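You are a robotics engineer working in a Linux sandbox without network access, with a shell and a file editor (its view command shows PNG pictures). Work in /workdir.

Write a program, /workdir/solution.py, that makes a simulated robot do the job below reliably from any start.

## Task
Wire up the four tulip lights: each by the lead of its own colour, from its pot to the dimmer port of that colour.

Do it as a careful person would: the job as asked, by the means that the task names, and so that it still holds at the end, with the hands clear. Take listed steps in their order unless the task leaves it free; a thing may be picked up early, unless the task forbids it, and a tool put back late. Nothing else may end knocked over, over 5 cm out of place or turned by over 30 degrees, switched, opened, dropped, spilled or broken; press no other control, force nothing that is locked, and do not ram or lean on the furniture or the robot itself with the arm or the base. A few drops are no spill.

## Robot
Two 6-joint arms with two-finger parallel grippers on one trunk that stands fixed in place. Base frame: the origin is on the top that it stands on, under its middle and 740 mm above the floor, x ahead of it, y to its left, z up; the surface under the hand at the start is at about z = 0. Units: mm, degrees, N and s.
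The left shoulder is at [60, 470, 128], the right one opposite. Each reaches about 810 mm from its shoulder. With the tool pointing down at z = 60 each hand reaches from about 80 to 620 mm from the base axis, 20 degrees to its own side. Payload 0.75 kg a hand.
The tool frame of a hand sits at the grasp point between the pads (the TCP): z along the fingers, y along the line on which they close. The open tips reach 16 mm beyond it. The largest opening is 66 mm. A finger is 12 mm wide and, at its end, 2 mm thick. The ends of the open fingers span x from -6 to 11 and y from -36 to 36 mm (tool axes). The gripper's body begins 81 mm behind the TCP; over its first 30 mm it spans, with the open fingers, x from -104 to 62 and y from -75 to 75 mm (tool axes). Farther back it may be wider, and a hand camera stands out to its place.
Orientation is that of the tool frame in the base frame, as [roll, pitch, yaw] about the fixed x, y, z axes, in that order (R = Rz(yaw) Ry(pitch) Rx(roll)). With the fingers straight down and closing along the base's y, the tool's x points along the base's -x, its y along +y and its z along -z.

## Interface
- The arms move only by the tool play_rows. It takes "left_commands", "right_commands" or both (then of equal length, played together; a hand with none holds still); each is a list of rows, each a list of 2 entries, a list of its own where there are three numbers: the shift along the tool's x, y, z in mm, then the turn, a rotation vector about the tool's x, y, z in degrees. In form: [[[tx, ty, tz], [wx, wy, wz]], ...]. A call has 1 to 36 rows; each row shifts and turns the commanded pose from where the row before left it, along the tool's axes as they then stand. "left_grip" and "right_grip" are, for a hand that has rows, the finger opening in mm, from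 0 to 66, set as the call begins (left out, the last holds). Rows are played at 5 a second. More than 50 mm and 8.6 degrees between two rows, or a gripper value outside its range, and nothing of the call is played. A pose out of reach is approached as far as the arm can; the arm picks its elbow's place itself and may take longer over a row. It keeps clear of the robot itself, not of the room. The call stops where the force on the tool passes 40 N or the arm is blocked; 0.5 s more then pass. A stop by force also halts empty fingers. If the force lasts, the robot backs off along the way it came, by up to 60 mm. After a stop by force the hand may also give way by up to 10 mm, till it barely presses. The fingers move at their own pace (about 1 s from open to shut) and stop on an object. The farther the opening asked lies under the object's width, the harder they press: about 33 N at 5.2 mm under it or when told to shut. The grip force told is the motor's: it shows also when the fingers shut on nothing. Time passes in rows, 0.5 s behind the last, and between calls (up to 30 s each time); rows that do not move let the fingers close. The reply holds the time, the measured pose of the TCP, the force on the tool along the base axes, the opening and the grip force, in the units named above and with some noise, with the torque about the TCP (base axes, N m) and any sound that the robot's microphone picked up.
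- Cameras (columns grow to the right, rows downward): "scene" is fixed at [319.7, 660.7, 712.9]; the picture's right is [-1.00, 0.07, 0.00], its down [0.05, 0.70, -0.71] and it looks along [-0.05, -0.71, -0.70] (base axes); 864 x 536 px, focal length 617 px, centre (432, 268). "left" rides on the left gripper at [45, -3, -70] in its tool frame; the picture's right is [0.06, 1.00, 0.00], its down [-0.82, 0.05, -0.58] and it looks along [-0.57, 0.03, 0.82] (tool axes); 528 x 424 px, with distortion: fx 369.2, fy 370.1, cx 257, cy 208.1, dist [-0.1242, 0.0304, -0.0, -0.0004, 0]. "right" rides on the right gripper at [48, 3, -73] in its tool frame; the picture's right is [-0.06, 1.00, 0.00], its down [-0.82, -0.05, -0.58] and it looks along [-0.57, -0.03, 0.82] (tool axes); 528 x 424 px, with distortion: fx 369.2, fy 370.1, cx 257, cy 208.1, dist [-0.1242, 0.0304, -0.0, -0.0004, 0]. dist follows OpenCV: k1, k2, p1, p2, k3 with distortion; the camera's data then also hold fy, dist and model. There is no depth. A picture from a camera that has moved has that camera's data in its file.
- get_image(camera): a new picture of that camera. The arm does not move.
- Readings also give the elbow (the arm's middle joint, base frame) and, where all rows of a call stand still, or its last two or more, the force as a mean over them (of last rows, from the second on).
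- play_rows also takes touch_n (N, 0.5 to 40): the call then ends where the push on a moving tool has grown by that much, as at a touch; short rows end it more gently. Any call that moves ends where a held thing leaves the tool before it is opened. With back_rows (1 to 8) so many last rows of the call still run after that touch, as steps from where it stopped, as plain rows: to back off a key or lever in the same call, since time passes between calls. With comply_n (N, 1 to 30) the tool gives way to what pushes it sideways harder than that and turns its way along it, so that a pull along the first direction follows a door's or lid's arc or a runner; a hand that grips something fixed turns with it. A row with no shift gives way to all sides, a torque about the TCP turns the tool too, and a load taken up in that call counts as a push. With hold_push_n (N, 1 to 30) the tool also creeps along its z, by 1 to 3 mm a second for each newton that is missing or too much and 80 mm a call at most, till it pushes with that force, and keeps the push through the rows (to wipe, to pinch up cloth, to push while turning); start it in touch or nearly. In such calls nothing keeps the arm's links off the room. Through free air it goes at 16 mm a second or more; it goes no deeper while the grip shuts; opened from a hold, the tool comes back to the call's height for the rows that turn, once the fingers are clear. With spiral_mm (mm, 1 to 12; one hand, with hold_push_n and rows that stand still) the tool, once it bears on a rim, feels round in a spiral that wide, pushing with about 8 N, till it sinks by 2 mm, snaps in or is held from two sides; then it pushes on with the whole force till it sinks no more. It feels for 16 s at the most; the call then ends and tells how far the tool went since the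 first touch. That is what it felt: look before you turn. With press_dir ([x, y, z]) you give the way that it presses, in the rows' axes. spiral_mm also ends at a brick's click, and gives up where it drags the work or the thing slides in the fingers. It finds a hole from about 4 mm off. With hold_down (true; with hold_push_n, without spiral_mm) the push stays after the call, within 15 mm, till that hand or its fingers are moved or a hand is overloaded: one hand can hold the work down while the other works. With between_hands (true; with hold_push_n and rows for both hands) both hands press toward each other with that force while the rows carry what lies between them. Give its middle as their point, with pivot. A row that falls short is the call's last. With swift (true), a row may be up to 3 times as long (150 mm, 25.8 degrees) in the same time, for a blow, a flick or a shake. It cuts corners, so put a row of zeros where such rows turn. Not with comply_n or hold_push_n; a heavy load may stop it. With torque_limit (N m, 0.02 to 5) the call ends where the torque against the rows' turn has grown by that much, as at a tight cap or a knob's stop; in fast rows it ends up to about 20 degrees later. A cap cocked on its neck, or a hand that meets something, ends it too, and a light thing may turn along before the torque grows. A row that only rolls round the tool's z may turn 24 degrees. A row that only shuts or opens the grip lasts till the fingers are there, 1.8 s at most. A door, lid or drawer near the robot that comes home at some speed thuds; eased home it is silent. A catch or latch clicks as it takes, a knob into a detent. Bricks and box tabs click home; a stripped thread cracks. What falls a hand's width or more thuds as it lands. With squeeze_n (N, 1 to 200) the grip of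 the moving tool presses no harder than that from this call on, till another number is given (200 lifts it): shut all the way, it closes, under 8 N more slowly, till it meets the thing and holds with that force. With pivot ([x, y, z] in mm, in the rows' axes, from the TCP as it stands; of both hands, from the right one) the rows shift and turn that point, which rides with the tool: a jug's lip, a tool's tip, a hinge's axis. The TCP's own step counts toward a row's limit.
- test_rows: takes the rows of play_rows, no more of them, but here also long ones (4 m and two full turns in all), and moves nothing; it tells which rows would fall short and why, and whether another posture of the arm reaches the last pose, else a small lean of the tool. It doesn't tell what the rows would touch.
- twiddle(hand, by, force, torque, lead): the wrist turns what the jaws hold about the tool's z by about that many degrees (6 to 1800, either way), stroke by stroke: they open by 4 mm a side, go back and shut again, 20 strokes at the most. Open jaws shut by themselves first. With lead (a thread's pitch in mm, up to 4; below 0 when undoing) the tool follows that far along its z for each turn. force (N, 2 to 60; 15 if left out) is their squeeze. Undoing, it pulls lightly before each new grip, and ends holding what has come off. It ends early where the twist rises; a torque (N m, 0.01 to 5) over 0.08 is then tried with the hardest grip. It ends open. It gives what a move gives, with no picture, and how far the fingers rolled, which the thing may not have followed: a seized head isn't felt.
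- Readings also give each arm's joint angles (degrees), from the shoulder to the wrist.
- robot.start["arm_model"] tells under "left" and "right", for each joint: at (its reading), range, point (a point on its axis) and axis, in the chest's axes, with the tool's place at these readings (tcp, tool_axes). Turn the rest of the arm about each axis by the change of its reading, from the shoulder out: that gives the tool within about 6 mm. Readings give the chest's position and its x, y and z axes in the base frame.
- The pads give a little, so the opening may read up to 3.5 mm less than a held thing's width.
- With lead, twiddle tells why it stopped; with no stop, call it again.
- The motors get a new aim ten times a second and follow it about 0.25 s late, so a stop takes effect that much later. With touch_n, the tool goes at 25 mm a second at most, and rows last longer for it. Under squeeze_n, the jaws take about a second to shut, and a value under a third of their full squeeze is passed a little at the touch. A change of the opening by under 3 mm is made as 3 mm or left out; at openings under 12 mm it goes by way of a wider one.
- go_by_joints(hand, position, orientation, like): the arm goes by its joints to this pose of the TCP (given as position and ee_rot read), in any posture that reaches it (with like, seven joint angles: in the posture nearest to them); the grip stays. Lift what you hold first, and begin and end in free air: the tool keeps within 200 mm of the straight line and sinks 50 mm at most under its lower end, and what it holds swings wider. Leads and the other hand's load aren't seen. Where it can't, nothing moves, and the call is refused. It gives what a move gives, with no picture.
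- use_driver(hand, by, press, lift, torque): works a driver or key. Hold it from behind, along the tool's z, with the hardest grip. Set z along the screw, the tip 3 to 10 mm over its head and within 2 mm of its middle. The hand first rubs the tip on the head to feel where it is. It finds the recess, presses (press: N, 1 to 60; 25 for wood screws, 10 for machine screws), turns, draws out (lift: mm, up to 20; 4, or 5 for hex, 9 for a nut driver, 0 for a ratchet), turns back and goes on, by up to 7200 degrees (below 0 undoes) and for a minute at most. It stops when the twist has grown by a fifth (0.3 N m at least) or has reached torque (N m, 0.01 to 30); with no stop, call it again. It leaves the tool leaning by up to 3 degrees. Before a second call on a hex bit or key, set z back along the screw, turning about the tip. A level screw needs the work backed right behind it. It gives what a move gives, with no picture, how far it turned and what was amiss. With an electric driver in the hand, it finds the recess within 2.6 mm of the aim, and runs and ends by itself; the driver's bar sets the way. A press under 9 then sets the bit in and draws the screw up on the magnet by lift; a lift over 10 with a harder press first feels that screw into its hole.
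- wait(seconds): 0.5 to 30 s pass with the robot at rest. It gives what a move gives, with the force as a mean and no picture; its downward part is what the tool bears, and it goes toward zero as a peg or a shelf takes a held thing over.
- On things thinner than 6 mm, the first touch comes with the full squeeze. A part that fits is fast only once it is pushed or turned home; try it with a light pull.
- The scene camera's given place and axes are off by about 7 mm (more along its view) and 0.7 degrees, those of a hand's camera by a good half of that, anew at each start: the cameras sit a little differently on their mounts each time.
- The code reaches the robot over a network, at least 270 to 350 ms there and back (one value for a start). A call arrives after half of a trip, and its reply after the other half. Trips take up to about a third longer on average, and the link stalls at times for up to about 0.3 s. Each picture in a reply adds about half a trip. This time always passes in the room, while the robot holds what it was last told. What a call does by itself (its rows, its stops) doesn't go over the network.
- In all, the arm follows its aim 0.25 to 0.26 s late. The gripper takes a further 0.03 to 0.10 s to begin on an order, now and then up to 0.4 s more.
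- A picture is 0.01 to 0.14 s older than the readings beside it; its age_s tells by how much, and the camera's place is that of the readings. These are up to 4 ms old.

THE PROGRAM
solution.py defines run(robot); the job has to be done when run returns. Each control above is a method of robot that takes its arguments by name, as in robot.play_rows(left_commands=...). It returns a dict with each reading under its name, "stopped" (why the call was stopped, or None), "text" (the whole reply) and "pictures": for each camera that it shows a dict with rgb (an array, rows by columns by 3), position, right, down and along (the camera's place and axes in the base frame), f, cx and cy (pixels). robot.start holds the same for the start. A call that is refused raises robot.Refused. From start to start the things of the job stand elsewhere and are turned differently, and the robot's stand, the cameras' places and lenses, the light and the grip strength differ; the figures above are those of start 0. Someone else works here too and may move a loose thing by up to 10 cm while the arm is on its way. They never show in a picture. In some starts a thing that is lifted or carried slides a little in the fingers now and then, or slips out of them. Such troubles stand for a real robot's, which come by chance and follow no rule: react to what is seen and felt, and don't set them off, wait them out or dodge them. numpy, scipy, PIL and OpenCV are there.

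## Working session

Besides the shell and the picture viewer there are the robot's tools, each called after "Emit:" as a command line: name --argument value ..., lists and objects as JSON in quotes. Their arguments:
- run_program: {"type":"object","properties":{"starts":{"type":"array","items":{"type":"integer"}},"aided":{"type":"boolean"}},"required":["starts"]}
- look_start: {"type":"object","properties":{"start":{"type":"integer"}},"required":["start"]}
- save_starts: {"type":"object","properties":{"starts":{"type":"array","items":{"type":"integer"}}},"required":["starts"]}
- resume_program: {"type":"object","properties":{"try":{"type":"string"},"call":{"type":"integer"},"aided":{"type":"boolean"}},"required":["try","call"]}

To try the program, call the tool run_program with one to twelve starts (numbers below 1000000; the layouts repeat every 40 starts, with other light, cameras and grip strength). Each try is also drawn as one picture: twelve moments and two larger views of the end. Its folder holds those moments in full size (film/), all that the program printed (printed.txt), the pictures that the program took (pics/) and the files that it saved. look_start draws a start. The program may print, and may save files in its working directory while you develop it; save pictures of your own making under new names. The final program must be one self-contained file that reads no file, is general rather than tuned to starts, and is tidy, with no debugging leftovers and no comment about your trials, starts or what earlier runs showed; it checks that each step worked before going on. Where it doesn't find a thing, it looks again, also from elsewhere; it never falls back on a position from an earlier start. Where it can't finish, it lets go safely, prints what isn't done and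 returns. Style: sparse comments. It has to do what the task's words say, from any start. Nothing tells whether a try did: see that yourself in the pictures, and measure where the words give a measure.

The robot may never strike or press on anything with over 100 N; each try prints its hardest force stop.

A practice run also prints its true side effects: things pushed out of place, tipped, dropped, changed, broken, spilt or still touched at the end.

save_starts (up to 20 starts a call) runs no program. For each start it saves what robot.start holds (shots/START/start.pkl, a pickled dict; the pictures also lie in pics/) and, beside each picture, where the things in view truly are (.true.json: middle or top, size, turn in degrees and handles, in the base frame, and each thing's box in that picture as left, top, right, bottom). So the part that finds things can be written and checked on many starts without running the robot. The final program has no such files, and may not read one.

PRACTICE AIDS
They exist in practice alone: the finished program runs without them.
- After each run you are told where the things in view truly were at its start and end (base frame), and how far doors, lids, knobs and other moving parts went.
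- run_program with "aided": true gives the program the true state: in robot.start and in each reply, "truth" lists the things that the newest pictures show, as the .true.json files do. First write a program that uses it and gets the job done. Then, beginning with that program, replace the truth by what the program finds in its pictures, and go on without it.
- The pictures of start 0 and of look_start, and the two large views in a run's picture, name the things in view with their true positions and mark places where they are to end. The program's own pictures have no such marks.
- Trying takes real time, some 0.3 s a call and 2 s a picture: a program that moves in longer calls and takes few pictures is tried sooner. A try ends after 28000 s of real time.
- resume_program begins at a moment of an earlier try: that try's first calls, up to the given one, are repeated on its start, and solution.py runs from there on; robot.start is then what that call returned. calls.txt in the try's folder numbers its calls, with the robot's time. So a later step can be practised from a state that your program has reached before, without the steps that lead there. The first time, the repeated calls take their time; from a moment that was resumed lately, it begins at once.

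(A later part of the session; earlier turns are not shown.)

```bash
cd /workdir; sed -n 1,400p src/e_job.py
```

```text
class Wiring:
    """The whole job, and what is known of the sockets and the plugs."""
    # Places for the left hand in the base frame.
    PARK, HUB = np.array([320., 400, 290]), np.array([220., 170, 240])
    LOOKOUTS = (215, 0, 200), (265, 0, 150), (265, 70, 150), (215, 70, 140), (275, -20, 120), (200, 0, 130)
    TILTS = (30, 35, 24, 17)
    ORDER = (1, 5, 6, 2, 0, 3, 7, 4)
    # The most steps in all, and the most setbacks at one socket.
    STEPS, PATIENCE = 80, 14

    def __init__(self, robot):
        self.robot = robot
        self.arms = Arm(robot, 'left'), Arm(robot, 'right')
        self.active = None
        self.row, self.body = row_shape(), body_shape([arm.chain.points[1] for arm in self.arms])
        self.votes = np.zeros((8, len(COLOURS)))
        self.colours = {}
        self.seen = []
        self.filled, self.home = set(), set()
        self.setbacks, self.shifts, self.drags = np.zeros((3, 8), int)
        self.held = self.source = None

    # Moving about

    def obstacles(self, arm, apart=None):
        plugs = [plug_shape(self.seated(k)) for k in self.filled - {apart}]
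        return np.vstack([self.row, self.body - np.r_[arm.origin, 0], *plugs])

    def strain(self, arm, p, R, gap, margin, apart=None):
        """How awkward a pose is; infinite where it is out of reach or too near something."""
        q = arm.posture(p, R)
        reach = np.linalg.norm(arm.wrist(p, R))
        if q is None or reach > 587 or clearance(self.obstacles(arm, apart), p, R, gap) < margin:
            return np.inf
        return max(0, reach - 555)/4 + max(0, 20 - q[4])/2

    def slack(self, colour, p):
        """Whether a plug of this colour can be here without pulling on the other end of its lead."""
        return all(np.linalg.norm(p - SOCKETS[k] + 38*X) < CORD - 25 for k in self.filled if self.colours[k] == colour)

    def plan(self, arm, p, R, height):
        """Postures up, across and down to a pose, as far back from the row as it takes; or None."""
        here, axes = arm.pose()
        balls, gap = self.obstacles(arm), AJAR if self.held else OPEN
        margin = min(12, clearance(balls, here, axes, gap) - 3, clearance(balls, p, R, gap) - 3)
        floor = min(here[2], p[2], height) - 5

        def over(place, back, height):
            return np.array([min(place[0], -back), place[1], max(place[2], height)])

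        def clear(place, axes):
            return (place[2] > floor and clearance(balls, place, axes, gap) > margin
                    and (not self.held or self.slack(self.held.colour, place)))

        hub = self.HUB*[1, arm.sign, 1] - arm.origin, attitude(0, 10)
        for z, between in itertools.product(sorted({height, min(height, 75), floor})[::-1], ([], [hub])):
            for first, last in ((30, 30), (70, 70), (110, 30), (30, 110), (120, 120), (170, 170), (-99, -99)):
                try:
                    path = arm.path([(over(here, first, z), axes), *between, (over(p, last, z), R), (p, R)], 28)
                except Stopped:
                    continue
                if all(clear(*arm.pose(q)) for q in path):
                    return path
        return None

    def travel(self, arm, p, R, height=75., grip=None):
        path = self.plan(arm, p, R, height)
        if path is None:
            raise Stopped('there is no clear way')
        arm.follow(path, grip)

    def use(self, arm):
        """Parks the other arm."""
        other = self.active
        if other not in (None, arm):
            self.travel(other, self.PARK*[1, other.sign, 1] - other.origin, attitude(0, 0), 150)
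        self.active = arm

    def look_at(self, arm, target, distance, tilt, heading=0.):
        """A view of a place from about this distance and tilt, or None where the arm has none."""
        place, axes = arm.mounted(arm.errors)
        sight = axes @ unit(np.array([0, -.14, 1]))
        swings = (0, -25*arm.sign, 25*arm.sign, -heading)
        for swing, more, scale in itertools.product(swings, (0, -12, 12, -24), (1, .85, 1.2, 1.5)):
            R = attitude(heading + swing, tilt + more)
            p = target - R @ (sight*distance*scale + place - arm.tip)
            path = p[2] > 40 and self.strain(arm, p, R, OPEN, 15) < 8 and self.plan(arm, p, R, 85.)
            if path:
                self.use(arm)
                arm.follow(path, grip=OPEN)
                return arm.look()
        return None

    def look_with_either(self, target, distance, tilt, inward=0.):
        for arm in self.nearer(target):
            view = self.look_at(arm, target, distance, tilt, -arm.sign*inward)
            if view:
                return arm, view
        raise Stopped('neither hand has a view there')

    def nearer(self, place):
        """The arms, the one nearer to this place first."""
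        return sorted(self.arms, key=lambda arm: -arm.sign*(place[1] + arm.origin[1]))

    # Seeing

    def sight_holes(self, arm, view, within):
        pairs = {k: pair for k, pair in match_holes(view, find_holes(view), within).items() if k not in self.filled}
        for k, (colour, _) in pairs.items():
            if k in PORTS:
                self.votes[k, COLOURS.index(colour)] += 1
        if pairs:
            arm.calibrate(view, [(k, uv) for k, (_, uv) in pairs.items()])
        return pairs

    def sight_flowers(self, arm, view):
        patch = np.array([[0, y, z] for y in range(-16, 17, 4) for z in range(-20, 21, 4)]) + FLOWER
        for k in POTS:
            uv = view.project(patch + SOCKETS[k]*Y)
            uv = uv[sample(arm.fingers, uv, 1.) < .5]
            if len(uv) > len(patch)/2:
                shares = np.array([sample(view.masks[colour], uv).mean() for colour in COLOURS])
                self.votes[k] += shares if shares[:3].max() < .2 else shares*[1, 1, 1, 0]

    def sight_plugs(self, arm, view, expected=()):
        """Finds the lying plugs in a view and puts them in place of what was known there."""
        hidden = arm.fingers.astype(np.uint8)
        for k in self.filled:
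            for part in BODY, BOOT:
                cv2.fillConvexPoly(hidden, np.int32(self.seated(k).outline(view, part, 4)[2]), 1)
        expected = [plug.flat() for plug in (*expected, *self.loose())]
        found = [p for p in find_plugs(view, hidden > 0, expected) if p.score > .5 and on_free_table(p.middle)]
        for colour in {p.colour for p in found}:
            self.seen = [p for p in self.seen
                         if p.colour != colour or sample(hidden, view.project(p.along(np.c_[[-24, 14]])), 1.).any()]
        self.seen = sorted(found, key=lambda p: -p.score) + self.seen
        return found

    def sight_seated(self, view, k):
        """Notes it if a socket is empty or its plug stands out; returns the plug where it is made out."""
        clear = np.zeros(view.value.shape, bool)
        plug = max((fit_plug(view, self.seated(k, out), (4, 1.5, .7, 3, 3), clear) for out in (0, 3, 6)),
                   key=lambda p: p.score)
        if plug.score > .5:
            if plug.middle[0] < SEATED - 2.2:
                self.home.discard(k)
            return plug
        if find_mouth(view, k, self.colours[k]) is not None:
            self.filled.discard(k)
            self.home.discard(k)
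        return None

    def seated(self, k, out=0.):
        return Plug(self.colours[k], SOCKETS[k] + X*(SEATED - out), 0)

    def lying(self, colour):
        """The best guesses at the loose plugs of a colour."""
        plugs = []
        for plug in self.seen:
            if plug.colour == colour and all(np.linalg.norm(plug.middle - p.middle) > 12 for p in plugs):
                plugs.append(plug)
        return plugs[:len(self.empty(colour))]

    def loose(self):
        return [plug for colour in COLOURS for plug in self.lying(colour)]

    def empty(self, colour):
        return [k for k in sorted(self.colours) if self.colours[k] == colour and k not in self.filled]

    def partner(self, k):
        return next(j for j, colour in self.colours.items() if j != k and colour == self.colours[k])

    def forget(self, plug):
        self.seen = [p for p in self.seen if p.colour != plug.colour or np.linalg.norm(p.middle - plug.middle) > 20]

    def search(self, k):
        """Looks the table over, near this socket's lead first and differently after each setback."""
        colour = self.colours[k]
        known = self.ends(colour)
        start = np.mean([end.middle for end in known] or [SOCKETS[k]], 0)*Y - 90*X
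        distance, tilt, swing = ((290, 0, 8), (230, 20, 25), (250, 10, -15))[self.setbacks[k] % 3]
        places = [np.array([x, y, 0.]) for x in (-80, -220) for y in range(-385, 386, 110)]
        for place in sorted(places, key=lambda place: np.linalg.norm(place - start)):
            with suppress(Stopped):
                arm, view = self.look_with_either(place, distance, tilt, swing)
                self.sight_plugs(arm, view)
            if len(self.ends(colour)) > len(known):
                return
        raise Stopped(f'a {colour} plug was not found')

    # Getting ready

    def prepare(self):
        for arm in self.arms:
            p, R = arm.pose()
            away = [(np.array([300, p[1], p[2]]), R)] if p[0] > 305 else []
            arm.move(*away, (self.PARK*[1, arm.sign, 1], attitude(0, 0)))
            arm.anchor(arm.aim)
        for arm in self.arms:
            self.use(arm)
            self.get_bearings(arm)
        for distance, y in itertools.product((300, 380, 240), (200, -200, 60, -60)):
            if self.read_colours():
                return
            arm = self.arms[y < 0]
            view = self.look_at(arm, np.array([20, y, 100.]), distance, 30)
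            if view:
                self.sight_holes(arm, view, 6)
                self.sight_flowers(arm, view)
        raise Stopped('the colours of the flowers and the ports are not clear')

    def get_bearings(self, arm):
        """Finds the row, calibrates the arm against its sockets and surveys this side of the table."""
        s = arm.sign
        arm.move((self.HUB*[1, s, 1], attitude(0, 0)))
        for x, y, z in self.LOOKOUTS:
            with suppress(Stopped):
                arm.move((np.array([x, s*y - 20, z]), attitude(0, 5)))
            views = [arm.look()]
            found = match_row(arm, views[0], find_holes(views[0]))
            if found:
                break
        else:
            raise Stopped('the row of sockets was not found')
        arm.errors[12:] = arm.expected[12:] = found[0]
        arm.calibrate(views[0], found[1])
        for target, distance, tilt, heading in (
                ((-90, s*70, 0), 300, 0, -s*5), ((0, s*40, 45), 200, 30, 0), ((20, s*200, 100), 330, 30, 0),
                ((-90, s*260, 0), 300, 0, -s*12), ((0, s*200, 45), 200, 28, s*8)):
            view = self.look_at(arm, np.array(target, float), distance, tilt, heading)
            if view:
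                self.sight_holes(arm, view, 18 if len(views) < 3 else 8)
                views.append(view)
        arm.measure_fingers(views)
        for view in views:
            self.sight_flowers(arm, arm.locate(view))
            self.sight_plugs(arm, view)

    def read_colours(self):
        """Gives each colour one pot and one port, once three of each are plain."""
        for group in POTS, PORTS:
            votes = self.votes[list(group)]
            shares = votes/(votes.sum(1, keepdims=True) + .2)
            best = max(itertools.permutations(range(4)), key=lambda order: shares[range(4), order].sum())
            if np.sort(shares[range(4), best])[1] < .5:
                return False
            self.colours.update({k: COLOURS[i] for k, i in zip(group, best)})
        return True

    # Planning

    def pick_strain(self, arm, plug, grasp):
        p, R = grasp.pose(plug)
        strain = self.strain(arm, p, R, AJAR, -3) + self.strain(arm, p - RUN_UP*R[:, 2], R, AJAR, -3)/4
        return strain if strain == np.inf else strain + 2*max(0, 4 - clearance(self.obstacles(arm), p, R, AJAR))

    def best_lean(self, arm, k, held):
        """The cost and the lean at which the hand best brings a plug home in this socket."""
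        options = []
        for lean in -arm.sign*np.array([0, 10, 20, 30]):
            pose = held.carried(self.seated(k).middle, 0, lean)
            options.append((self.strain(arm, *pose, AJAR, -1, k) + abs(lean)/5, lean))
            if options[-1][0] <= abs(lean)/5 + 2:
                break
        return min(options)

    def route(self, plug, k, arms):
        """The cheapest way for one hand to take this plug to that socket: cost, arm and grasp."""
        best = (np.inf, None, None)
        for arm, tilt, forward in itertools.product(arms, self.TILTS, (3, -3, -8)):
            grasp, cost = Grasp(tilt, forward), abs(tilt - 30)/2 + (3 - forward)
            held = grasp.held(plug.colour)
            cost += max(0, np.linalg.norm(arm.wrist(*held.carried(SOCKETS[k]))) - 500)/50
            if cost < best[0]:
                cost += self.pick_strain(arm, plug, grasp)
            if cost < best[0]:
                cost += self.best_lean(arm, k, held)[0]
            if cost < best[0]:
                best = (cost, arm, grasp)
        return best

    def free_places(self, plug, near, coming=()):
        """Places on the table to lay this plug, those near that point and clear of the other leads first."""
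        others = [other for other in self.loose() if not overlap(other, plug)]
        mates = [end for end in self.ends(plug.colour) if not overlap(end, plug) or end.middle[2] > 30][:1]
        leads = [coming, *map(self.ends, COLOURS)]
        places = [np.array([x, y, LYING]) for x in range(-210, -60, 20) for y in range(-300, 301, 20)]

        def cost(place):
            laid = Plug(plug.colour, place, 0)
            room = min([np.linalg.norm(place - other.along(at)) for other in others for at in (-20, 0, 20)] + [50])
            under = sum(self.hindrance(ends, laid) for ends in leads)
            over = sum(self.hindrance([laid, *mates], other) for other in others)
            return np.linalg.norm(place - near) + 8*(50 - room) + 8*(under + over)

        return sorted((place for place in places if self.slack(plug.colour, place)), key=cost)

    def picks(self, plug, arms):
        """All the ways to take up a lying plug, as strain, arm and grasp."""
        for tilt, forward, arm in itertools.product((25, 10, 35, -5, -20, -35), (0, -8), arms):
            strain = self.pick_strain(arm, plug, Grasp(tilt, forward))
            if strain < np.inf:
                yield strain, arm, Grasp(tilt, forward)

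    def hemmed_in(self, k, plug):
        """Whether a plug is better dragged into the open before it is picked up."""
        covered = sum(self.hindrance(self.ends(colour), plug) for colour in COLOURS) > 100
        return (plug.middle[0] > -12 or self.setbacks[k] >= 2*self.drags[k] + (0 if covered else 2)
                or not any(strain < 7 for strain, _, _ in self.picks(plug, self.arms)))

    def boot_grasp(self, plug, arms):
        """The arm and the grasp that best get at a lying plug's boot."""
        least, best = np.inf, None
        angles = 0, -15, 15, -30, 30
        for lean, swing, tilt, arm in itertools.product(angles, angles, (35, 20, 0, -20), arms):
            grasp, cost = Grasp(tilt, -22, swing, lean), abs(lean)/5 + abs(swing)/6 + (35 - tilt)/12
            if cost < least:
                cost += self.pick_strain(arm, plug, grasp)
            if cost < least:
                least, best = cost, (arm, grasp)
        if best is None:
            raise Stopped(f'a {plug.colour} plug is out of reach')
        return best

    def detour(self, plug, k, arms, coming=()):
        """An arm, a grasp and a place to lay a plug, from where it has a clear route to its socket."""
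        picks = sorted(self.picks(plug, arms), key=lambda pick: pick[0]//2)[:6]
        near = plug.middle + (SOCKETS[k] - 90*X - plug.middle)*(.15 if coming else .5)
        for place in self.free_places(plug, near, coming)[:80]:
            for heading in (0, np.copysign(25, plug.heading)):
                laid = Plug(plug.colour, place, heading)
                pick = next((pick for pick in picks if self.pick_strain(pick[1], laid, pick[2]) < 6), None)
                if pick and self.route(laid, k, self.arms)[0] < 9:
                    return pick[1], pick[2], laid
        raise Stopped(f'a {plug.colour} plug is out of reach')

    def way(self, plug, k, arms, coming):
        """Arm and grasp for this plug, and the place to lay it first if it can't go straight in."""
        _, arm, grasp = self.route(plug, k, arms)
        return (arm, grasp, None) if arm and not coming else self.detour(plug, k, arms, coming)

    def hindrance(self, ends, plug):
        """How much a lead, given by the known ones of its two plugs, is in the way of picking up this plug."""
        seated = [end for end in ends if end.middle[2] > 30]
        points = [end.along(np.c_[-24:15:6])[:, :2] for end in seated]
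        if len(ends) == 2 and ends[0].colour != plug.colour:
            points.append(cord_shape(*ends))
        if not points:
            return 0.
        away = np.linalg.norm(plug.along(np.c_[[-10, 2, 14]])[:, None, :2] - np.vstack(points), axis=-1).min()
        pose = Grasp(30, 3).pose(plug)
        room = min([clearance(plug_shape(end), *pose, AJAR) for end in seated] + [5])
        return max(0, 28 - away)**2/10 + min(5 - room, 12)**2

    def ends(self, colour):
        return [self.seated(k) for k in self.filled if self.colours[k] == colour] + self.lying(colour)

    def assign(self):
        """The loose plugs by their sockets. The left one of two goes left, so that the cord gets no twist."""
        jobs = {}
        for colour in COLOURS:
            plugs, sockets = self.lying(colour), self.empty(colour)
            left = np.cross(Z, sum(plug.axis for plug in plugs) + X/2)
            if len(plugs) == 1:
                sockets.sort(key=lambda k: abs(SOCKETS[k, 1] - plugs[0].middle[1]))
            jobs.update(zip(sockets, sorted(plugs, key=lambda plug: -plug.middle @ left)))
        return jobs

    def lead(self, colour, jobs, done):
        """The plugs of a lead as they will be when these of the jobs are done."""
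        sockets = [k for k in self.filled | set(jobs) if self.colours[k] == colour]
        return [jobs[k] if k in jobs and k not in done else self.seated(k) for k in sockets]

    def demotion(self, k):
        """A socket that has given much trouble waits for the others."""
        return (self.setbacks[k] + self.drags[k])//6

    def schedule(self, jobs):
        """The first job of the order in which the leads hinder each other least."""
        @cache
        def hindrance(k, colour, done):
            return self.hindrance(self.lead(colour, jobs, done), jobs[k])

        def options(done):
            for k in set(jobs) - done:
                cost = sum(hindrance(k, c, frozenset(j for j in done if self.colours[j] == c)) for c in COLOURS)
                cost += 4*(k in PORTS and self.partner(k) not in done | self.filled)
                yield cost - self.ORDER.index(k)*len(done)/20 + rest(done | {k}), k

        @cache
        def rest(done):
            return min(options(done), default=(0,))[0]

        return min(options(frozenset()), key=lambda option: option[0] + 1000*self.demotion(option[1]))[1]

    def buried(self, k, jobs):
        """A job whose plug would come to lie under the lead that job k moves, and that lead as it would be."""
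        before, after = (self.lead(self.colours[k], jobs, done) for done in ((), {k}))
```

```bash
cd /workdir; sed -n 400,760p src/e_job.py; cat dev/hooks.py
```

```text
        before, after = (self.lead(self.colours[k], jobs, done) for done in ((), {k}))
        for j, plug in jobs.items():
            if j != k and self.shifts[j] < 2 and self.hindrance(after, plug) > self.hindrance(before, plug) + 20:
                return j, after
        return None

    # Handling

    def examine(self, arm, plug, tilt):
        """Looks at a lying plug from close by, from the sides too if need be; None if it lies elsewhere by now."""
        known = None
        for distance, less, swing in (150, 12, 0), (250, 25, 0), (170, 10, 35), (170, 10, -35), (150, 0, 0):
            view = self.look_at(arm, plug.middle, distance, tilt - less, plug.heading + swing)
            if view is None:
                continue
            self.sight_holes(arm, view, 4)
            self.forget(plug)
            alike = [p for p in self.sight_plugs(arm, view, [plug]) if p.colour == plug.colour]
            found = min(alike, key=lambda p: np.linalg.norm(p.middle - plug.middle), default=None)
            if found and np.linalg.norm(found.middle - plug.middle) < 30:
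                plug = found
                known = found if known is None or found.score > known.score - .1 else known
                if distance < 200 and known.score > .65:
                    break
            elif found and not known and len(self.lying(plug.colour)) == len(self.empty(plug.colour)):
                return None
        if not known:
            self.seen = [p for p in self.seen if p.colour != plug.colour]
            raise Stopped(f'a {plug.colour} plug is not where it was seen')
        self.seen.insert(0, known)
        return known

    def pinch(self, arm, plug, grasp, side, opening):
        """Slides the fingers in around a lying plug and shuts them; returns the plug as it then lies.

        They stay together until just over it and may come from one side, so that no cord gets between them.
        """
        p, R = grasp.pose(plug)
        way, aside = R[:, 2]/-R[2, 2], side*R[:, 1]
        start, over = p - RUN_UP*R[:, 2] + aside, p - (12 + plug.middle[2] + 12*abs(plug.axis[2]))*way
        if np.linalg.norm(turn_vector(arm.pose()[1].T @ R)) > 25 or np.linalg.norm(arm.pose()[0] - start) > 70:
            self.travel(arm, start, R)
        arm.grip(SHUT)
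        arm.move((start, R), *([(over + aside, R), (over, R)] if side else []), step=10)
        arm.approach(over, R, 10*way, 1.)
        arm.grip(opening)
        nudged = find_nudged(arm.look(), plug)
        if nudged:
            self.forget(plug)
            self.seen.insert(0, nudged)
            if self.pick_strain(arm, nudged, grasp) == np.inf:
                raise Stopped(f'a {plug.colour} plug has been pushed out of reach')
            plug, (p, R) = nudged, grasp.pose(nudged)
            arm.move((p - 16*R[:, 2], R), step=5)
        for _ in range(5):
            miss = arm.move((p, R), step=4)[2]
            if abs(miss) < 1.5:
                break
        if miss > 3.5:
            raise Stopped(f'the fingers do not get down beside a {plug.colour} plug')
        arm.grip(0)
        return plug

    def pick(self, arm, plug, grasp, setbacks):
        """Takes a plug up. A grip wider than the plug has caught a cord as well; the plug's ends are tried then."""
        grasps = grasp, Grasp(grasp.tilt, -7), Grasp(grasp.tilt, 8)
        crowded = any(0 < np.linalg.norm(other.middle - plug.middle) < 26 for other in self.loose())
        for tries, grasp in enumerate(grasps):
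            plug = self.pinch(arm, plug, grasp, (0, 8, -8)[(setbacks + tries) % 3], NARROW if crowded else AJAR)
            deep = arm.pose()[0][2] < plug.middle[2] - 1.3
            if deep and arm.gap < GRIPPED + .4 or tries == 2:
                break
            self.let_go(arm)
        self.forget(plug)
        self.take(arm, plug)
        self.source = plug.middle
        # Backward first, out from under any cord that lies across it.
        p, R = grasp.pose(plug)
        poses = (p + 10*Z - 22*plug.axis, R), (p - RUN_UP*R[:, 2], R)
        arm.move(*poses[arm.posture(*poses[0]) is None:], step=8)

    def drag(self, k, plug):
        """Pulls a plug that is hard to get at into the open by its boot."""
        self.drags[k] += 1
        arm, grasp = self.boot_grasp(plug, self.arms)
        plug = self.examine(arm, plug, grasp.tilt)
        if plug is None:
            return
        _, grasp = self.boot_grasp(plug, [arm])
        plug = self.pinch(arm, plug, grasp, (-8, 0, 8)[self.drags[k] % 3], NARROW)
        if arm.gap < 2.5:
            raise Stopped(f'the boot of a {plug.colour} plug was missed')
        p, R = grasp.pose(plug)
        pull = -55*unit(plug.flat().axis + 1.2*X)
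        arm.move((p + pull + 4*Z, R), step=6)
        self.let_go(arm)
        self.forget(plug)
        self.seen.insert(0, Plug(plug.colour, plug.middle + pull, plug.heading))

    def take(self, arm, plug):
        if not 10 < arm.gap < 15:
            raise Stopped(f'a {plug.colour} plug was missed')
        self.held = plug.seen_from(*arm.pose())
        self.feel(arm)

    def feel(self, arm, view=None):
        """Measures how the plug sits in the fingers; returns it in the row frame."""
        view = view or arm.look()
        here, axes = arm.pose()
        plug = find_held(view, self.held.placed(here, axes), axes)
        if arm.gap < 9 or plug.score < .45:
            raise Stopped(f'a {plug.colour} plug does not sit right in the fingers')
        self.held = plug.seen_from(here, axes)
        return plug

    def lay(self, arm, laid):
        """Lowers the held plug to this place on the table and lets go."""
        R = attitude(laid.heading, np.clip(self.held.tilt, -35, 40))
        plug = self.held.placed(np.zeros(3), R)
        p = laid.middle - plug.middle + Z*(1 + 20*abs(plug.axis[2]))
        p[2] = max(p[2], LYING/2)
        self.travel(arm, p + 25*Z, R)
        arm.move((p, R), step=5)
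        self.let_go(arm)
        self.seen.insert(0, laid)

    def let_go(self, arm):
        arm.grip(AJAR)
        self.held = None
        p, R = arm.pose()
        arm.move((p - 12*R[:, 2], R), (p - 40*R[:, 2] - 12*X, R), step=8)

    def line_up(self, arm, k):
        """Brings the held plug's pin squarely before the socket's hole."""
        for allowance in 1, 1.3, 1.6, 2:
            cost, lean = self.best_lean(arm, k, self.held)
            if cost == np.inf or self.held.carried(np.zeros(3))[0][2] > -1:
                raise Stopped(f'a {self.held.colour} plug has shifted in the fingers')
            mouth = SOCKETS[k]
            away = arm.pose()[0] - mouth
            if np.linalg.norm(away[1:]) > 15 or away[0] < -70:
                # Over a long way the cord is lifted clear of the other leads.
                height = np.clip(45 + .45*abs(away[1]), 75, 140)
                self.travel(arm, *self.held.carried(mouth - X*(PIN_END + 40), 0, lean), height)
            arm.move(self.held.carried(mouth - X*(PIN_END + 20), 0, lean), step=6)
            view = arm.look()
            hole = find_mouth(view, k, self.colours[k])
            if hole is not None:
                arm.calibrate(view, [(k, hole)])
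                mouth = view.meet(hole, 0, 0.)
            if abs(self.feel(arm, view).rise) > 8:
                continue
            arm.approach(*self.held.carried(mouth - X*(PIN_END + 2.5), 0, lean), 15*X, .5)
            plug = self.feel(arm)
            if np.linalg.norm((plug.along(PIN_END) - mouth)[1:]) < 1.3*allowance and abs(plug.rise) < 2.5*allowance:
                return True
        raise Stopped('a plug would not line up with its socket')

    def push(self, arm, k):
        """Presses the held plug straight in, ever harder while it won't go; tells whether it snapped or bottomed.

        Each press ends lightly, so that the robot does not back off from a lasting force.
        """
        start, aim, (along, up, give) = arm.pose()[0][0], arm.aim, arm.rates()
        advance = force = lift = 0.
        arm.heard, cut, bottomed, depths = '', False, False, []
        for _ in range(40):
            snapped = 'snap' in arm.heard
            goal = aim + along*(advance + 1.5) + up*lift
            forces = [force]*4 + [np.clip(force - 6, 0, 9)] if force else [0]*3
            if cut:
                forces = [min(force, 18)]*2 + forces
            cut = arm.press([goal + give*newtons for newtons in forces])
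            moved = arm.pose()[0][0] - start - advance
            advance += max(moved, 0)
            if advance > 6:
                self.filled.add(k)
            if snapped and moved < .4 or moved < -4:
                break
            if 'snap' in arm.heard:
                force = min(force, 18)
                continue
            if moved < 1:
                force += 4 if force > 5 else 3
            if force > 12:
                plug = self.feel(arm)
                depths.append(plug.middle[0] - SEATED)
                lift = np.clip(lift + np.clip(.5*plug.rise, -1.5, 1.5), -4, 4)
                bottomed = force > 24 and len(depths) > 3 and -2 < depths[-1] < depths[-4] + .4
                on_rim = force > 16 and depths[-1] < -7.5
                if bottomed or on_rim or force > 56 or arm.pose()[0][0] > -5:
                    break
        arm.relax()
        return bottomed or 'snap' in arm.heard

    def insert(self, arm, k):
        """Pushes the lined-up plug home, lets go and sees that it stays; False if its pin has missed the hole."""
        home = self.push(arm, k)
        if self.feel(arm).middle[0] < SEATED - 7:
            self.filled.discard(k)
            return False
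        self.filled.add(k)
        self.let_go(arm)
        if home:
            self.home.add(k)
        self.sight_seated(arm.look(), k)
        if k not in self.home:
            raise Stopped(f'a {self.colours[k]} plug is not home')
        return True

    def connect(self, k, plug, coming=()):
        """Takes a loose plug to this socket, or for now only out of the way of a coming lead."""
        arm, grasp, _ = self.way(plug, k, self.arms, coming)
        plug = self.examine(arm, plug, grasp.tilt)
        if plug is None:
            return
        suits = self.route(plug, k, [arm])[0] < self.route(plug, k, self.arms)[0] + 5
        chosen, grasp, laid = self.way(plug, k, [arm] if suits and not coming else self.arms, coming)
        if chosen is not arm:
            arm, plug = chosen, self.examine(chosen, plug, grasp.tilt)
        if plug is None:
            return
        k = next((j for j, other in self.assign().items() if other is plug), k)
        self.pick(arm, plug, grasp, self.setbacks[k])
        if laid:
            self.lay(arm, laid)
        elif not any(self.line_up(arm, k) and self.insert(arm, k) for _ in range(3)):
            raise Stopped(f'a {plug.colour} plug did not find its hole')
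        self.survey(arm, (plug.middle[1] + (laid.middle if laid else SOCKETS[k])[1])/2)

    def survey(self, arm, y):
        """Looks over the table where a lead has just been moved, as it may have swept other plugs along."""
        view = self.loose() and self.look_at(arm, np.array([-90, y, 0]), 280, 0)
        if view:
            self.sight_plugs(arm, view)

    def reseat(self, k):
        """Takes a new hold of a plug that may be short of home, and pushes it on."""
        held, tries = Grasp(30, -3).held(self.colours[k]), self.setbacks[k]
        ways = [(arm, *self.best_lean(arm, k, held)) for arm in self.nearer(SOCKETS[k])]
        ways = [way for way in ways if way[1] < np.inf] or ways
        arm, _, lean = ways[tries//3 % len(ways)]
        view = self.look_at(arm, self.seated(k).middle, 160, 20, (25, 0, -25)[tries % 3])
        if view:
            self.sight_holes(arm, view, 4)
        plug = view and self.sight_seated(view, k)
        if not plug:
            raise Stopped(f'no {self.colours[k]} plug is seen in its socket')
        p, R = held.carried(plug.middle, 0, lean)
        self.travel(arm, p - 30*R[:, 2] - 12*X, R, grip=AJAR)
        arm.approach(p, R, 12*X, .5)
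        arm.grip(0)
        self.take(arm, plug)
        if not self.insert(arm, k):
            raise Stopped(f'a {plug.colour} plug has come out of its hole')

    def recover(self):
        """After a setback: leaves a held plug in its socket or on the table, and draws the hand clear."""
        if self.active:
            for step in Arm.reset, self.put_back, self.let_go:
                with suppress(*TROUBLE):
                    step(self.active)
        self.held = None

    def put_back(self, arm):
        if not self.held or arm.gap < 9:
            return
        p, R = arm.pose()
        plug = self.held.placed(p, R)
        if plug.middle[2] < 15 or plug.middle[0] > SEATED - 7:
            return
        if plug.middle[0] > -45:
            arm.move((p - 25*X, R), step=6)
        level = Grasp(np.clip(self.held.tilt, -35, 40), 0)
        for place in self.free_places(plug, self.source)[:40]:
            laid = Plug(plug.colour, place, plug.heading)
            if self.pick_strain(arm, laid, level) < 8:
                return self.lay(arm, laid)

    def inspect(self):
        """Looks all the plugs over once more, in case later work has pulled one out."""
        for group in (0, 1), (2, 3), (4, 5), (6, 7):
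            with suppress(*TROUBLE):
                _, view = self.look_with_either(SOCKETS[list(group)].mean(0) + SEATED*X, 220, 15)
                for k in group:
                    self.sight_seated(view, k)

    def choose(self):
        """The socket that is to be worked on next, the step that it needs and what that takes."""
        jobs = self.assign()
        steps = [(k, self.search) for k in set(range(8)) - self.filled - set(jobs)]
        steps += [(k, self.reseat) for k in self.filled - self.home]
        steps += [(k, self.drag, plug) for k, plug in jobs.items() if self.hemmed_in(k, plug)]
        if jobs:
            k = self.schedule(jobs)
            steps.append((k, self.connect, jobs[k]))
        k, step, *plug = min(steps, key=lambda step: self.demotion(step[0]))
        buried = step == self.connect and self.buried(k, jobs)
        if buried:
            k, coming = buried
            self.shifts[k] += 1
            return k, step, jobs[k], coming
        return k, step, *plug

    def attempt(self, k, step, *details):
        try:
            step(k, *details)
        except TROUBLE:
            self.setbacks[k] += 1
            for plug in details[:1]:
                self.forget(plug)
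            self.recover()

    def work(self):
        self.prepare()
        inspections = 0
        for _ in range(self.STEPS):
            k, *step = self.choose()
            if self.setbacks[k] > self.PATIENCE:
                return
            self.attempt(k, *step)
            if len(self.home) == 8 and inspections < 3:
                inspections += 1
                self.inspect()
            if len(self.home) == 8:
                return

    def report(self):
        for k in sorted(set(range(8)) - self.home):
            name = self.colours.get(k, f'number {k + 1}')
            print(f"Not done: no plug is known to be home in the {name} {'pot' if k in POTS else 'port'}.")


def run(robot):
    job = Wiring(robot)
    try:
        job.work()
    except Exception as trouble:
        print(f'Given up: {trouble}.')
        job.recover()
    with suppress(*TROUBLE):
        job.use(None)
    job.report()


import pickle, os, sys, traceback, time, copy
np.set_printoptions(precision=2, suppress=True, linewidth=220)
exec(open('/workdir/dev/draw.py').read())
LOG = sys.stdout if os.getcwd().endswith('workdir') else open('log.txt', 'w')
class Spy:
    def __init__(s, robot): s.r = robot; s.start = robot.start; s.Refused = robot.Refused; s.n = 0; s.log = []; s.truth = None; s.t = 0; s.grip = 0
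    def __getattr__(s, name):
        def f(**k):
            r = getattr(s.r, name)(**k); s.n += 1
            s.log.append((name, k, {a: b for a, b in r.items() if a != 'pictures'}))
            s.truth = r.get('truth'); s.t = r.get('time_s', s.t); s.grip = max(s.grip, r.get('left_grasp_force', 0), r.get('right_grasp_force', 0))
            for l in r.get('text', '').split('\n'):
                if not l.startswith(('left_', 'right_', 'chest', 'time_s', 'stops so', 'left joints', 'right joints')) and name != 'get_image': print('   >>', s.n, l[:110], file=LOG)
            return r
        return f
D = type('D', (), dict(V=[], spy=None, job=None, moves=[], states={}, story=[], force=0))
def force(arm): return np.array(D.spy.log[-1][2].get(arm.side + '_ft_force', [0, 0, 0]))
def say(*a): print(f'[{D.spy.n} v{len(D.V) - 1}]', *a, flush=True, file=LOG)
def tell(a): D.story.append(a)
def truth(colour, near):
    T = [t for t in (D.spy.truth or []) if t['name'] == colour + ' plug']
    if not T: return ''
    t = min(T, key=lambda t: np.linalg.norm(np.array(t['centre']) - near))
    return f"T{(np.array(t['centre']) - near).round(1)} h{t.get('yaw') + 90:.0f} r{t.get('tilt') - 90}"
def show(p, arm=None):
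    if p is None: return 'None'
    return f'{p.colour} {p.middle.round(1)} h{p.heading:.1f} r{p.rise:.1f} s{p.score:.2f} ' + (truth(p.colour, p.middle + arm.origin) if arm else '')
def wrap_method(cls, name, after=None, before=None):
    old = getattr(cls, name)
    def new(self, *a, **k):
        if before: before(self, *a, **k)
        try: r = old(self, *a, **k)
        except Stopped as e:
            if name in ('connect', 'reseat', 'recover', 'prepare', 'inspect', 'search', 'drag'): say(name, 'STOPPED', e); tell(f'!{D.spy.n}:{str(e)[-28:]}')
            raise
        except Exception as e:
            if name in ('connect', 'reseat', 'recover', 'prepare', 'inspect', 'search', 'drag'): say(name, 'ERROR', traceback.format_exc()); tell(f'!!ERROR{D.spy.n}:{str(e)[-28:]}')
            raise
        if after: after(r, self, *a, **k)
        return r
    setattr(cls, name, new)
def _look(v, arm):
    v.number = len(D.V); v.found = []; v.tag = sys._getframe(2).f_code.co_name
    if v.tag in ('look_at', 'feel'): v.tag += '_' + sys._getframe(3).f_code.co_name
    D.V.append(dict(side=arm.side, view=v, gap=arm.gap, call=D.spy.n, truth=D.spy.truth, arm=arm, pose=arm.pose(), held=D.job.held and tuple(D.job.held)))
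    if len(D.V) > 8: flush(D.V[-9])
def flush(d):
    v = d.pop('view', None)
    if v is None: return
    cv2.imwrite(f'v{v.number:03d}_{v.tag}.jpg', draw(v, v.found, getattr(v, 'holes', ())), [1, 80])
    arm = d.pop('arm')
    d.update(jpg=cv2.imencode('.png', np.clip(v.rgb*160, 0, 255).astype(np.uint8)[::8, ::8])[1], tag=v.tag, origin=arm.origin.copy(), found=[p.__dict__ for p in v.found], **{k: getattr(v, k) for k in ('position', 'axes', 'q', 'focal', 'centre', 'dist')})
wrap_method(Arm, 'look', _look)
_fit_holes = find_holes
def find_holes(view):
    view.holes = _fit_holes(view); return view.holes
_match_holes = match_holes
def match_holes(view, holes, within):
    m = _match_holes(view, holes, within)
    if m: say('  holes', ' '.join(f'{k}:{(view.project(SOCKETS[k]) - uv).round(1)}' for k, (_, uv) in m.items()))
    return m
_find_mouth = find_mouth
def find_mouth(view, k, colour):
    uv = _find_mouth(view, k, colour)
    say('  mouth', k, None if uv is None else (view.meet(uv, 0, 0.) - SOCKETS[k])[1:])
    if uv is None: tell('nomouth')
    else: view.holes = [(colour, uv, 8)]
    return uv
_find_held = find_held
def find_held(view, expected, axes):
    p = _find_held(view, expected, axes); view.found = [p]; arm = D.job.active
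    h = p.seen_from(*arm.pose())
    say('  held', h.middle.round(1), f'{h.tilt:.1f} gap {arm.gap} |', show(p, arm)); return p
_find_nudged = find_nudged
def find_nudged(view, plug):
    arm = D.job.active; p = _find_nudged(view, plug)
    view.found = [q for q in find_plugs(view, view.value < -1, [plug.flat()]) if q.colour == plug.colour and np.linalg.norm(q.middle - plug.middle) < 30]
    say('  over', 'NUDGED'*bool(p), *[f'{((q.middle - plug.middle) @ turn(Z*plug.heading)).round(1)} {wrap(q.heading - plug.heading):.0f} ' + show(q, arm) for q in view.found])
    if p: tell('nudged')
    if not view.found: tell('blind')
    return p
def _plugs(found, job, arm, view, *a):
    view.found = found; say('  plugs', ' | '.join(f'{p.colour[0]}{p.middle[:2].round()}{p.heading:.0f} {p.score:.2f}' for p in found))
def snapshot(job):
    keep = {k: v for k, v in job.__dict__.items() if k not in ('robot', 'arms', 'active', 'row', 'body')}
    keep['seen'] = [p.__dict__ for p in job.seen]; keep['held'] = job.held and tuple(job.held)
    arms = [{k: v for k, v in a.__dict__.items() if k not in ('robot', 'chain', 'fingers')} for a in job.arms]
    D.states[D.spy.n] = copy.deepcopy((keep, arms, job.active and job.arms.index(job.active)))
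def restore(robot, run, call):
    """The job as it was at this call of that run."""
    V, log, moves, fingers, states = pickle.load(open(f'/workdir/runs/{run}/views.pkl', 'rb'))
    robot.start = pickle.load(open(f'/workdir/runs/{run}/start.pkl', 'rb'))
    job = Wiring(robot); keep, arms, active = states[call]
    job.__dict__.update(keep); job.seen = [Plug(**p) for p in keep['seen']]; job.held = keep['held'] and Held(*keep['held'])
    for a, d, f in zip(job.arms, arms, fingers): a.__dict__.update(d); a.fingers = f
    job.active = None if active is None else job.arms[active]
    return job
wrap_method(Wiring, 'sight_plugs', _plugs)
wrap_method(Wiring, 'get_bearings', lambda r, j, arm: say('bearings', arm.side, arm.errors, arm.tip, arm.finger_end))
wrap_method(Wiring, 'prepare', lambda r, j: say('colours', ''.join(j.colours[k][0] for k in range(8)), j.votes.max(1)))
wrap_method(Wiring, 'examine', lambda r, j, arm, *a: (say('examined', show(r, arm)), r is None and tell('moved')))
def _job(name):
    def f(j, k, plug=None, coming=()):
        snapshot(j); under = plug and sum(j.hindrance(j.ends(c), plug) for c in COLOURS)
        say('===', name, k, show(plug), under); tell(f'| {"shift" if coming else name[0]}{k}' + (f' under{under:.0f}' if under and under > 3 else ''))
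    return f
wrap_method(Wiring, 'connect', before=_job('connect'))
wrap_method(Wiring, 'reseat', before=_job('reseat'))
wrap_method(Wiring, 'drag', before=_job('drag'))
wrap_method(Wiring, 'recover', before=lambda j: (snapshot(j), say('recover')))
wrap_method(Wiring, 'inspect', before=lambda j: (snapshot(j), say('=== inspect'), tell('| inspect')))
wrap_method(Wiring, 'search', before=lambda j, k: (say('search'), tell('search')))
wrap_method(Wiring, 'lay', before=lambda j, arm, laid: (say('lay', show(laid)), tell('lay')))
wrap_method(Wiring, 'pick', before=lambda j, arm, plug, held, n: (say('pick', arm.side, held), tell(arm.side[0].upper() + (f'{held.tilt}' if held.tilt != 30 else ''))))
def _lean(r, j, *a):
    if sys._getframe(2).f_code.co_name == 'line_up' and r[1]: say('lean', r); tell(f'lean{r[1]}')
wrap_method(Wiring, 'best_lean', _lean)
def _pushed(r, j, arm, k): say('pushed', r); tell(f'F{D.force:.0f}' + ('' if 'snap' in arm.heard else 'bottomed' if r else 'FAILED')); D.force = 0
wrap_method(Wiring, 'push', _pushed, before=lambda j, *a: snapshot(j))
def _seated(r, j, view, k):
    if r: view.found = view.found + [r]
    say('seated', k, show(r, j.active))
    if r is None or abs(r.middle[0] - SEATED) > 1.5: tell(f'x{k}:{r and round(r.middle[0], 1)}')
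wrap_method(Wiring, 'sight_seated', _seated)
wrap_method(Arm, 'grip', lambda r, arm, o: o == 0 and (say('  gap', arm.gap), arm.gap > 12.85 and tell(f'gap{arm.gap}')))
wrap_method(Arm, 'approach', lambda r, arm, p, *a: say('  approach', (arm.pose()[0] - p).round(1)))
def _press(r, arm, aims):
    f = sys._getframe(2).f_locals; D.force = max(D.force, f['force'])
    say(f"  push adv {f['advance']:.1f} F {f['force']} lift {f['lift']:.1f} at", arm.pose()[0].round(1), force(arm).round(), 'CUT'*r)
wrap_method(Arm, 'press', _press)
wrap_method(Arm, 'play', lambda r, arm, aims, *a, **k: D.moves.append((arm.side, sys._getframe(2).f_code.co_name, D.spy.n, np.array(aims), arm.q.copy(), force(arm), arm.rising.copy())))
_init = Wiring.__init__
def _new(self, robot): _init(self, robot); D.job = self
Wiring.__init__ = _new
_run = run
def run(robot):
    D.spy = Spy(robot); t0 = time.time()
    if 'arm_model' in robot.start: pickle.dump(robot.start, open('start.pkl', 'wb'))
    try: _run(D.spy)
    except Exception: traceback.print_exc(file=LOG); print('CRASH', traceback.format_exc()[-300:])
    finally:
        for d in D.V: flush(d)
        pickle.dump((D.V, D.spy.log, D.moves, [a.fingers for a in D.job.arms], D.states), open('views.pkl', 'wb'))
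        end = f'home {len(D.job.home)} grip {D.spy.grip} ' + ' '.join(D.story)[:600]
        say('END', end); print(end)
```

```bash
cd /workdir; ls runs/036_start52 | head -5; grep -n -E "===|STOPPED|seated|END|ERROR|recover" runs/036_start52/log.txt | cut -c1-170 | tail -80
```

```text
calls.txt
film
film.png
log.txt
pics
26:[37 v14] === connect 6 yellow [-60.8  19.9   6.9] h-4.8 r-0.8 s0.93  0.0
59:[77 v25] seated 6 yellow [ -13.  -154.9   44.9] h-0.1 r0.2 s0.91 T[ 3.9 -2.4  1.3] h0 r0
61:[79 v26] === connect 0 red [-70.1 278.3   9. ] h36.9 r-6.7 s0.84  0.0
87:[112 v33] seated 0 red [-13.6 249.7  44.9] h0.9 r0.4 s0.91 T[2.7 0.7 0.4] h1 r0
89:[114 v34] === connect 3 red [-26.9 220.1   6.9] h35.4 r-1.1 s0.96  3.6536466358537907
118:[150 v44] seated 3 red [-13.7  20.9  45.1] h-0.3 r-0.4 s0.86 T[2.5 0.5 0.2] h-1 r0
120:[152 v45] === connect 1 white [-48.7  98.9   6.9] h32.5 r-0.9 s0.79  0.042328430835022524
128:[163 v47] connect STOPPED stopped in row 4 (left hand): the force on the tool passed its limit at 42 N (the readings are from after the stop); the commanded pose is n
129:[163 v47] recover
132:[168 v48] === connect 1 white [-43.2  99.6   6.9] h29.0 r-0.9 s0.90  0.0
139:[181 v50] connect STOPPED the fingers do not get down beside a white plug
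140:[181 v50] recover
144:[186 v51] === drag 1 white [-78.2 -33.2   6.9] h-58.4 r-0.4 s0.86  0.0
151:[201 v53] === connect 2 yellow [-41.6  87.8   6.9] h57.9 r-0.8 s0.95  61.96436005914091
182:[240 v63] seated 2 yellow [-13.5  62.8  44.9] h0.5 r0.2 s0.82 T[ 2.4  1.1 -0.2] h0 r0
184:[242 v64] === connect 1 white [-133.3  -40.3    8.9] h-79.8 r-9.6 s0.79  4.098503277204015
212:[279 v73] seated 1 white [-15.4 154.8  45. ] h0.1 r1.9 s0.91 T[ 3.3  0.6 -1.8] h0 r2
214:[281 v74] === connect 5 white [-142.6   -5.6    6.9] h-95.6 r-0.4 s0.94  48.31278183177864
222:[296 v77] connect STOPPED a white plug does not sit right in the fingers
223:[296 v77] recover
227:[303 v79] === connect 5 white [-144.9   -5.5    6.9] h-93.4 r-1.6 s0.73  60.44609606037169
235:[314 v82] connect STOPPED a white plug has shifted in the fingers
236:[314 v82] recover
238:[321 v82] === drag 5 white [-110.    0.    7.] h-93.5 r0.0 s0.00  2.0976305913353954
244:[335 v84] drag STOPPED the hand did not get where it was sent
245:[335 v84] recover
251:[346 v88] === drag 5 white [-122.2   32.7    9. ] h-77.3 r-9.5 s0.83  113.07752961944529
263:[363 v92] drag STOPPED stopped in row 10 (left hand): the force on the tool passed its limit at 40 N (the readings are from after the stop); the commanded pose is now
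264:[363 v92] recover
265:[366 v92] === connect 7 blue [-147.5 -265.5    7. ] h-0.4 r0.7 s0.99  0.0
299:[407 v104] seated 7 blue [ -13.1 -250.2   45.4] h0.5 r-0.5 s0.93 T[ 4.  -2.3  0.7] h0 r0
301:[409 v105] === connect 4 blue [-135.8 -186.4    6.9] h21.4 r-1.2 s0.88  0.0
326:[441 v112] seated 4 blue [-12.9 -22.2  45.1] h3.5 r-0.9 s0.75 T[ 3.1 -1.6  0.9] h3 r-1
330:[446 v114] === drag 5 white [-121.7   43.4    6.9] h-75.4 r-1.0 s0.82  138.5418909610259
339:[458 v116] drag STOPPED stopped in row 10 (left hand): the force on the tool passed its limit at 40 N (the readings are from after the stop); the commanded pose is no
340:[458 v116] recover
343:[463 v117] === connect 5 white [-134.1   55.8    6.9] h-100.0 r-0.0 s0.90  94.17091231779892
376:[507 v128] seated 5 white [-14.2 -62.9  45.2] h0.1 r0.5 s0.86 T[ 2.8  0.4 -0.9] h0 r1
377:[507 v128] === inspect
378:[509 v129] seated 0 red [-14.  249.9  45.1] h1.4 r-0.1 s0.93 T[ 1.7  0.6 -0.8] h1 r1
379:[509 v129] seated 1 white [-14.1 155.   45.2] h0.7 r0.6 s0.93 T[ 1.8  0.5 -0.9] h1 r1
380:[511 v130] seated 2 yellow [-15.5  63.4  45. ] h-0.3 r0.9 s0.92 T[ 3.2  0.1 -1.7] h0 r3
381:[511 v130] seated 3 red [-14.1  21.5  44.9] h-0.4 r-0.7 s0.93 T[ 2.8  0.  -0.6] h0 r1
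382:[514 v131] seated 4 blue [-13.1 -22.   45. ] h3.1 r-1.0 s0.86 T[ 3.2 -1.8  1. ] h3 r-1
383:[514 v131] seated 5 white [-13.2 -63.   45.1] h0.1 r0.3 s0.93 T[ 4.4 -1.8  0.9] h0 r1
384:[516 v132] seated 6 yellow [ -13.  -154.9   45. ] h0.1 r0.0 s0.93 T[ 4.2 -1.9  1. ] h0 r1
385:[516 v132] seated 7 blue [ -12.9 -250.3   45.1] h-0.4 r-0.2 s0.94 T[ 4.  -1.5  0.8] h0 r0
386:[516 v132] === reseat 2 None None
387:[519 v133] seated 2 yellow [-15.1  63.1  44.9] h0.1 r2.0 s0.94 T[ 2.8  0.5 -1.6] h0 r3
406:[542 v141] seated 2 yellow [-15.6  62.7  44.8] h0.8 r2.8 s0.79 T[ 3.3  0.9 -1.5] h2 r4
407:[542 v141] reseat STOPPED a yellow plug is not home
408:[542 v141] recover
409:[545 v141] === reseat 2 None None
410:[547 v142] seated 2 yellow [-15.2  62.9  44.9] h0.9 r2.6 s0.89 T[ 2.9  0.7 -1.6] h2 r4
427:[569 v149] seated 2 yellow [-15.5  62.6  44.9] h1.2 r2.5 s0.80 T[ 3.2  0.9 -1.6] h2 r4
428:[569 v149] reseat STOPPED a yellow plug is not home
429:[569 v149] recover
430:[572 v149] === reseat 2 None None
431:[574 v150] seated 2 yellow [-14.9  63.   44.9] h0.3 r2.5 s0.92 T[ 2.6  0.5 -1.6] h2 r4
448:[597 v157] seated 2 yellow [-15.   62.8  44.9] h1.0 r2.3 s0.80 T[ 2.7  0.8 -1.6] h2 r3
449:[597 v157] === inspect
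450:[599 v158] seated 0 red [-13.8 250.   45. ] h1.3 r-0.0 s0.94 T[ 1.4  0.6 -0.7] h1 r1
451:[599 v158] seated 1 white [-13.8 154.9  45. ] h0.6 r0.6 s0.93 T[ 1.4  0.6 -0.7] h1 r1
452:[601 v159] seated 2 yellow [-15.   62.7  45. ] h1.5 r0.8 s0.92 T[ 2.7  0.9 -1.7] h2 r3
453:[601 v159] seated 3 red [-14.1  21.3  45.1] h-0.3 r-0.7 s0.92 T[ 2.8  0.2 -0.8] h0 r1
454:[604 v160] seated 4 blue [-13.2 -22.   45. ] h3.1 r-0.9 s0.87 T[ 3.3 -1.9  1. ] h3 r-1
455:[604 v160] seated 5 white [-13.4 -63.   45.1] h-0.1 r0.5 s0.91 T[ 4.6 -1.9  0.8] h0 r1
456:[606 v161] seated 6 yellow [ -13.1 -154.6   45. ] h0.2 r0.1 s0.93 T[ 4.2 -2.2  0.9] h0 r1
457:[606 v161] seated 7 blue [ -12.7 -249.9   45. ] h-0.4 r-0.4 s0.94 T[ 3.8 -1.9  0.9] h0 r0
458:[607 v161] END home 8 grip 33.9 | c6 R F18 | c0 L F10 | c3 under4 L F22 | c1 L !163:pose is now the measured one search | c1 L !181:get down beside a white plug searc
```

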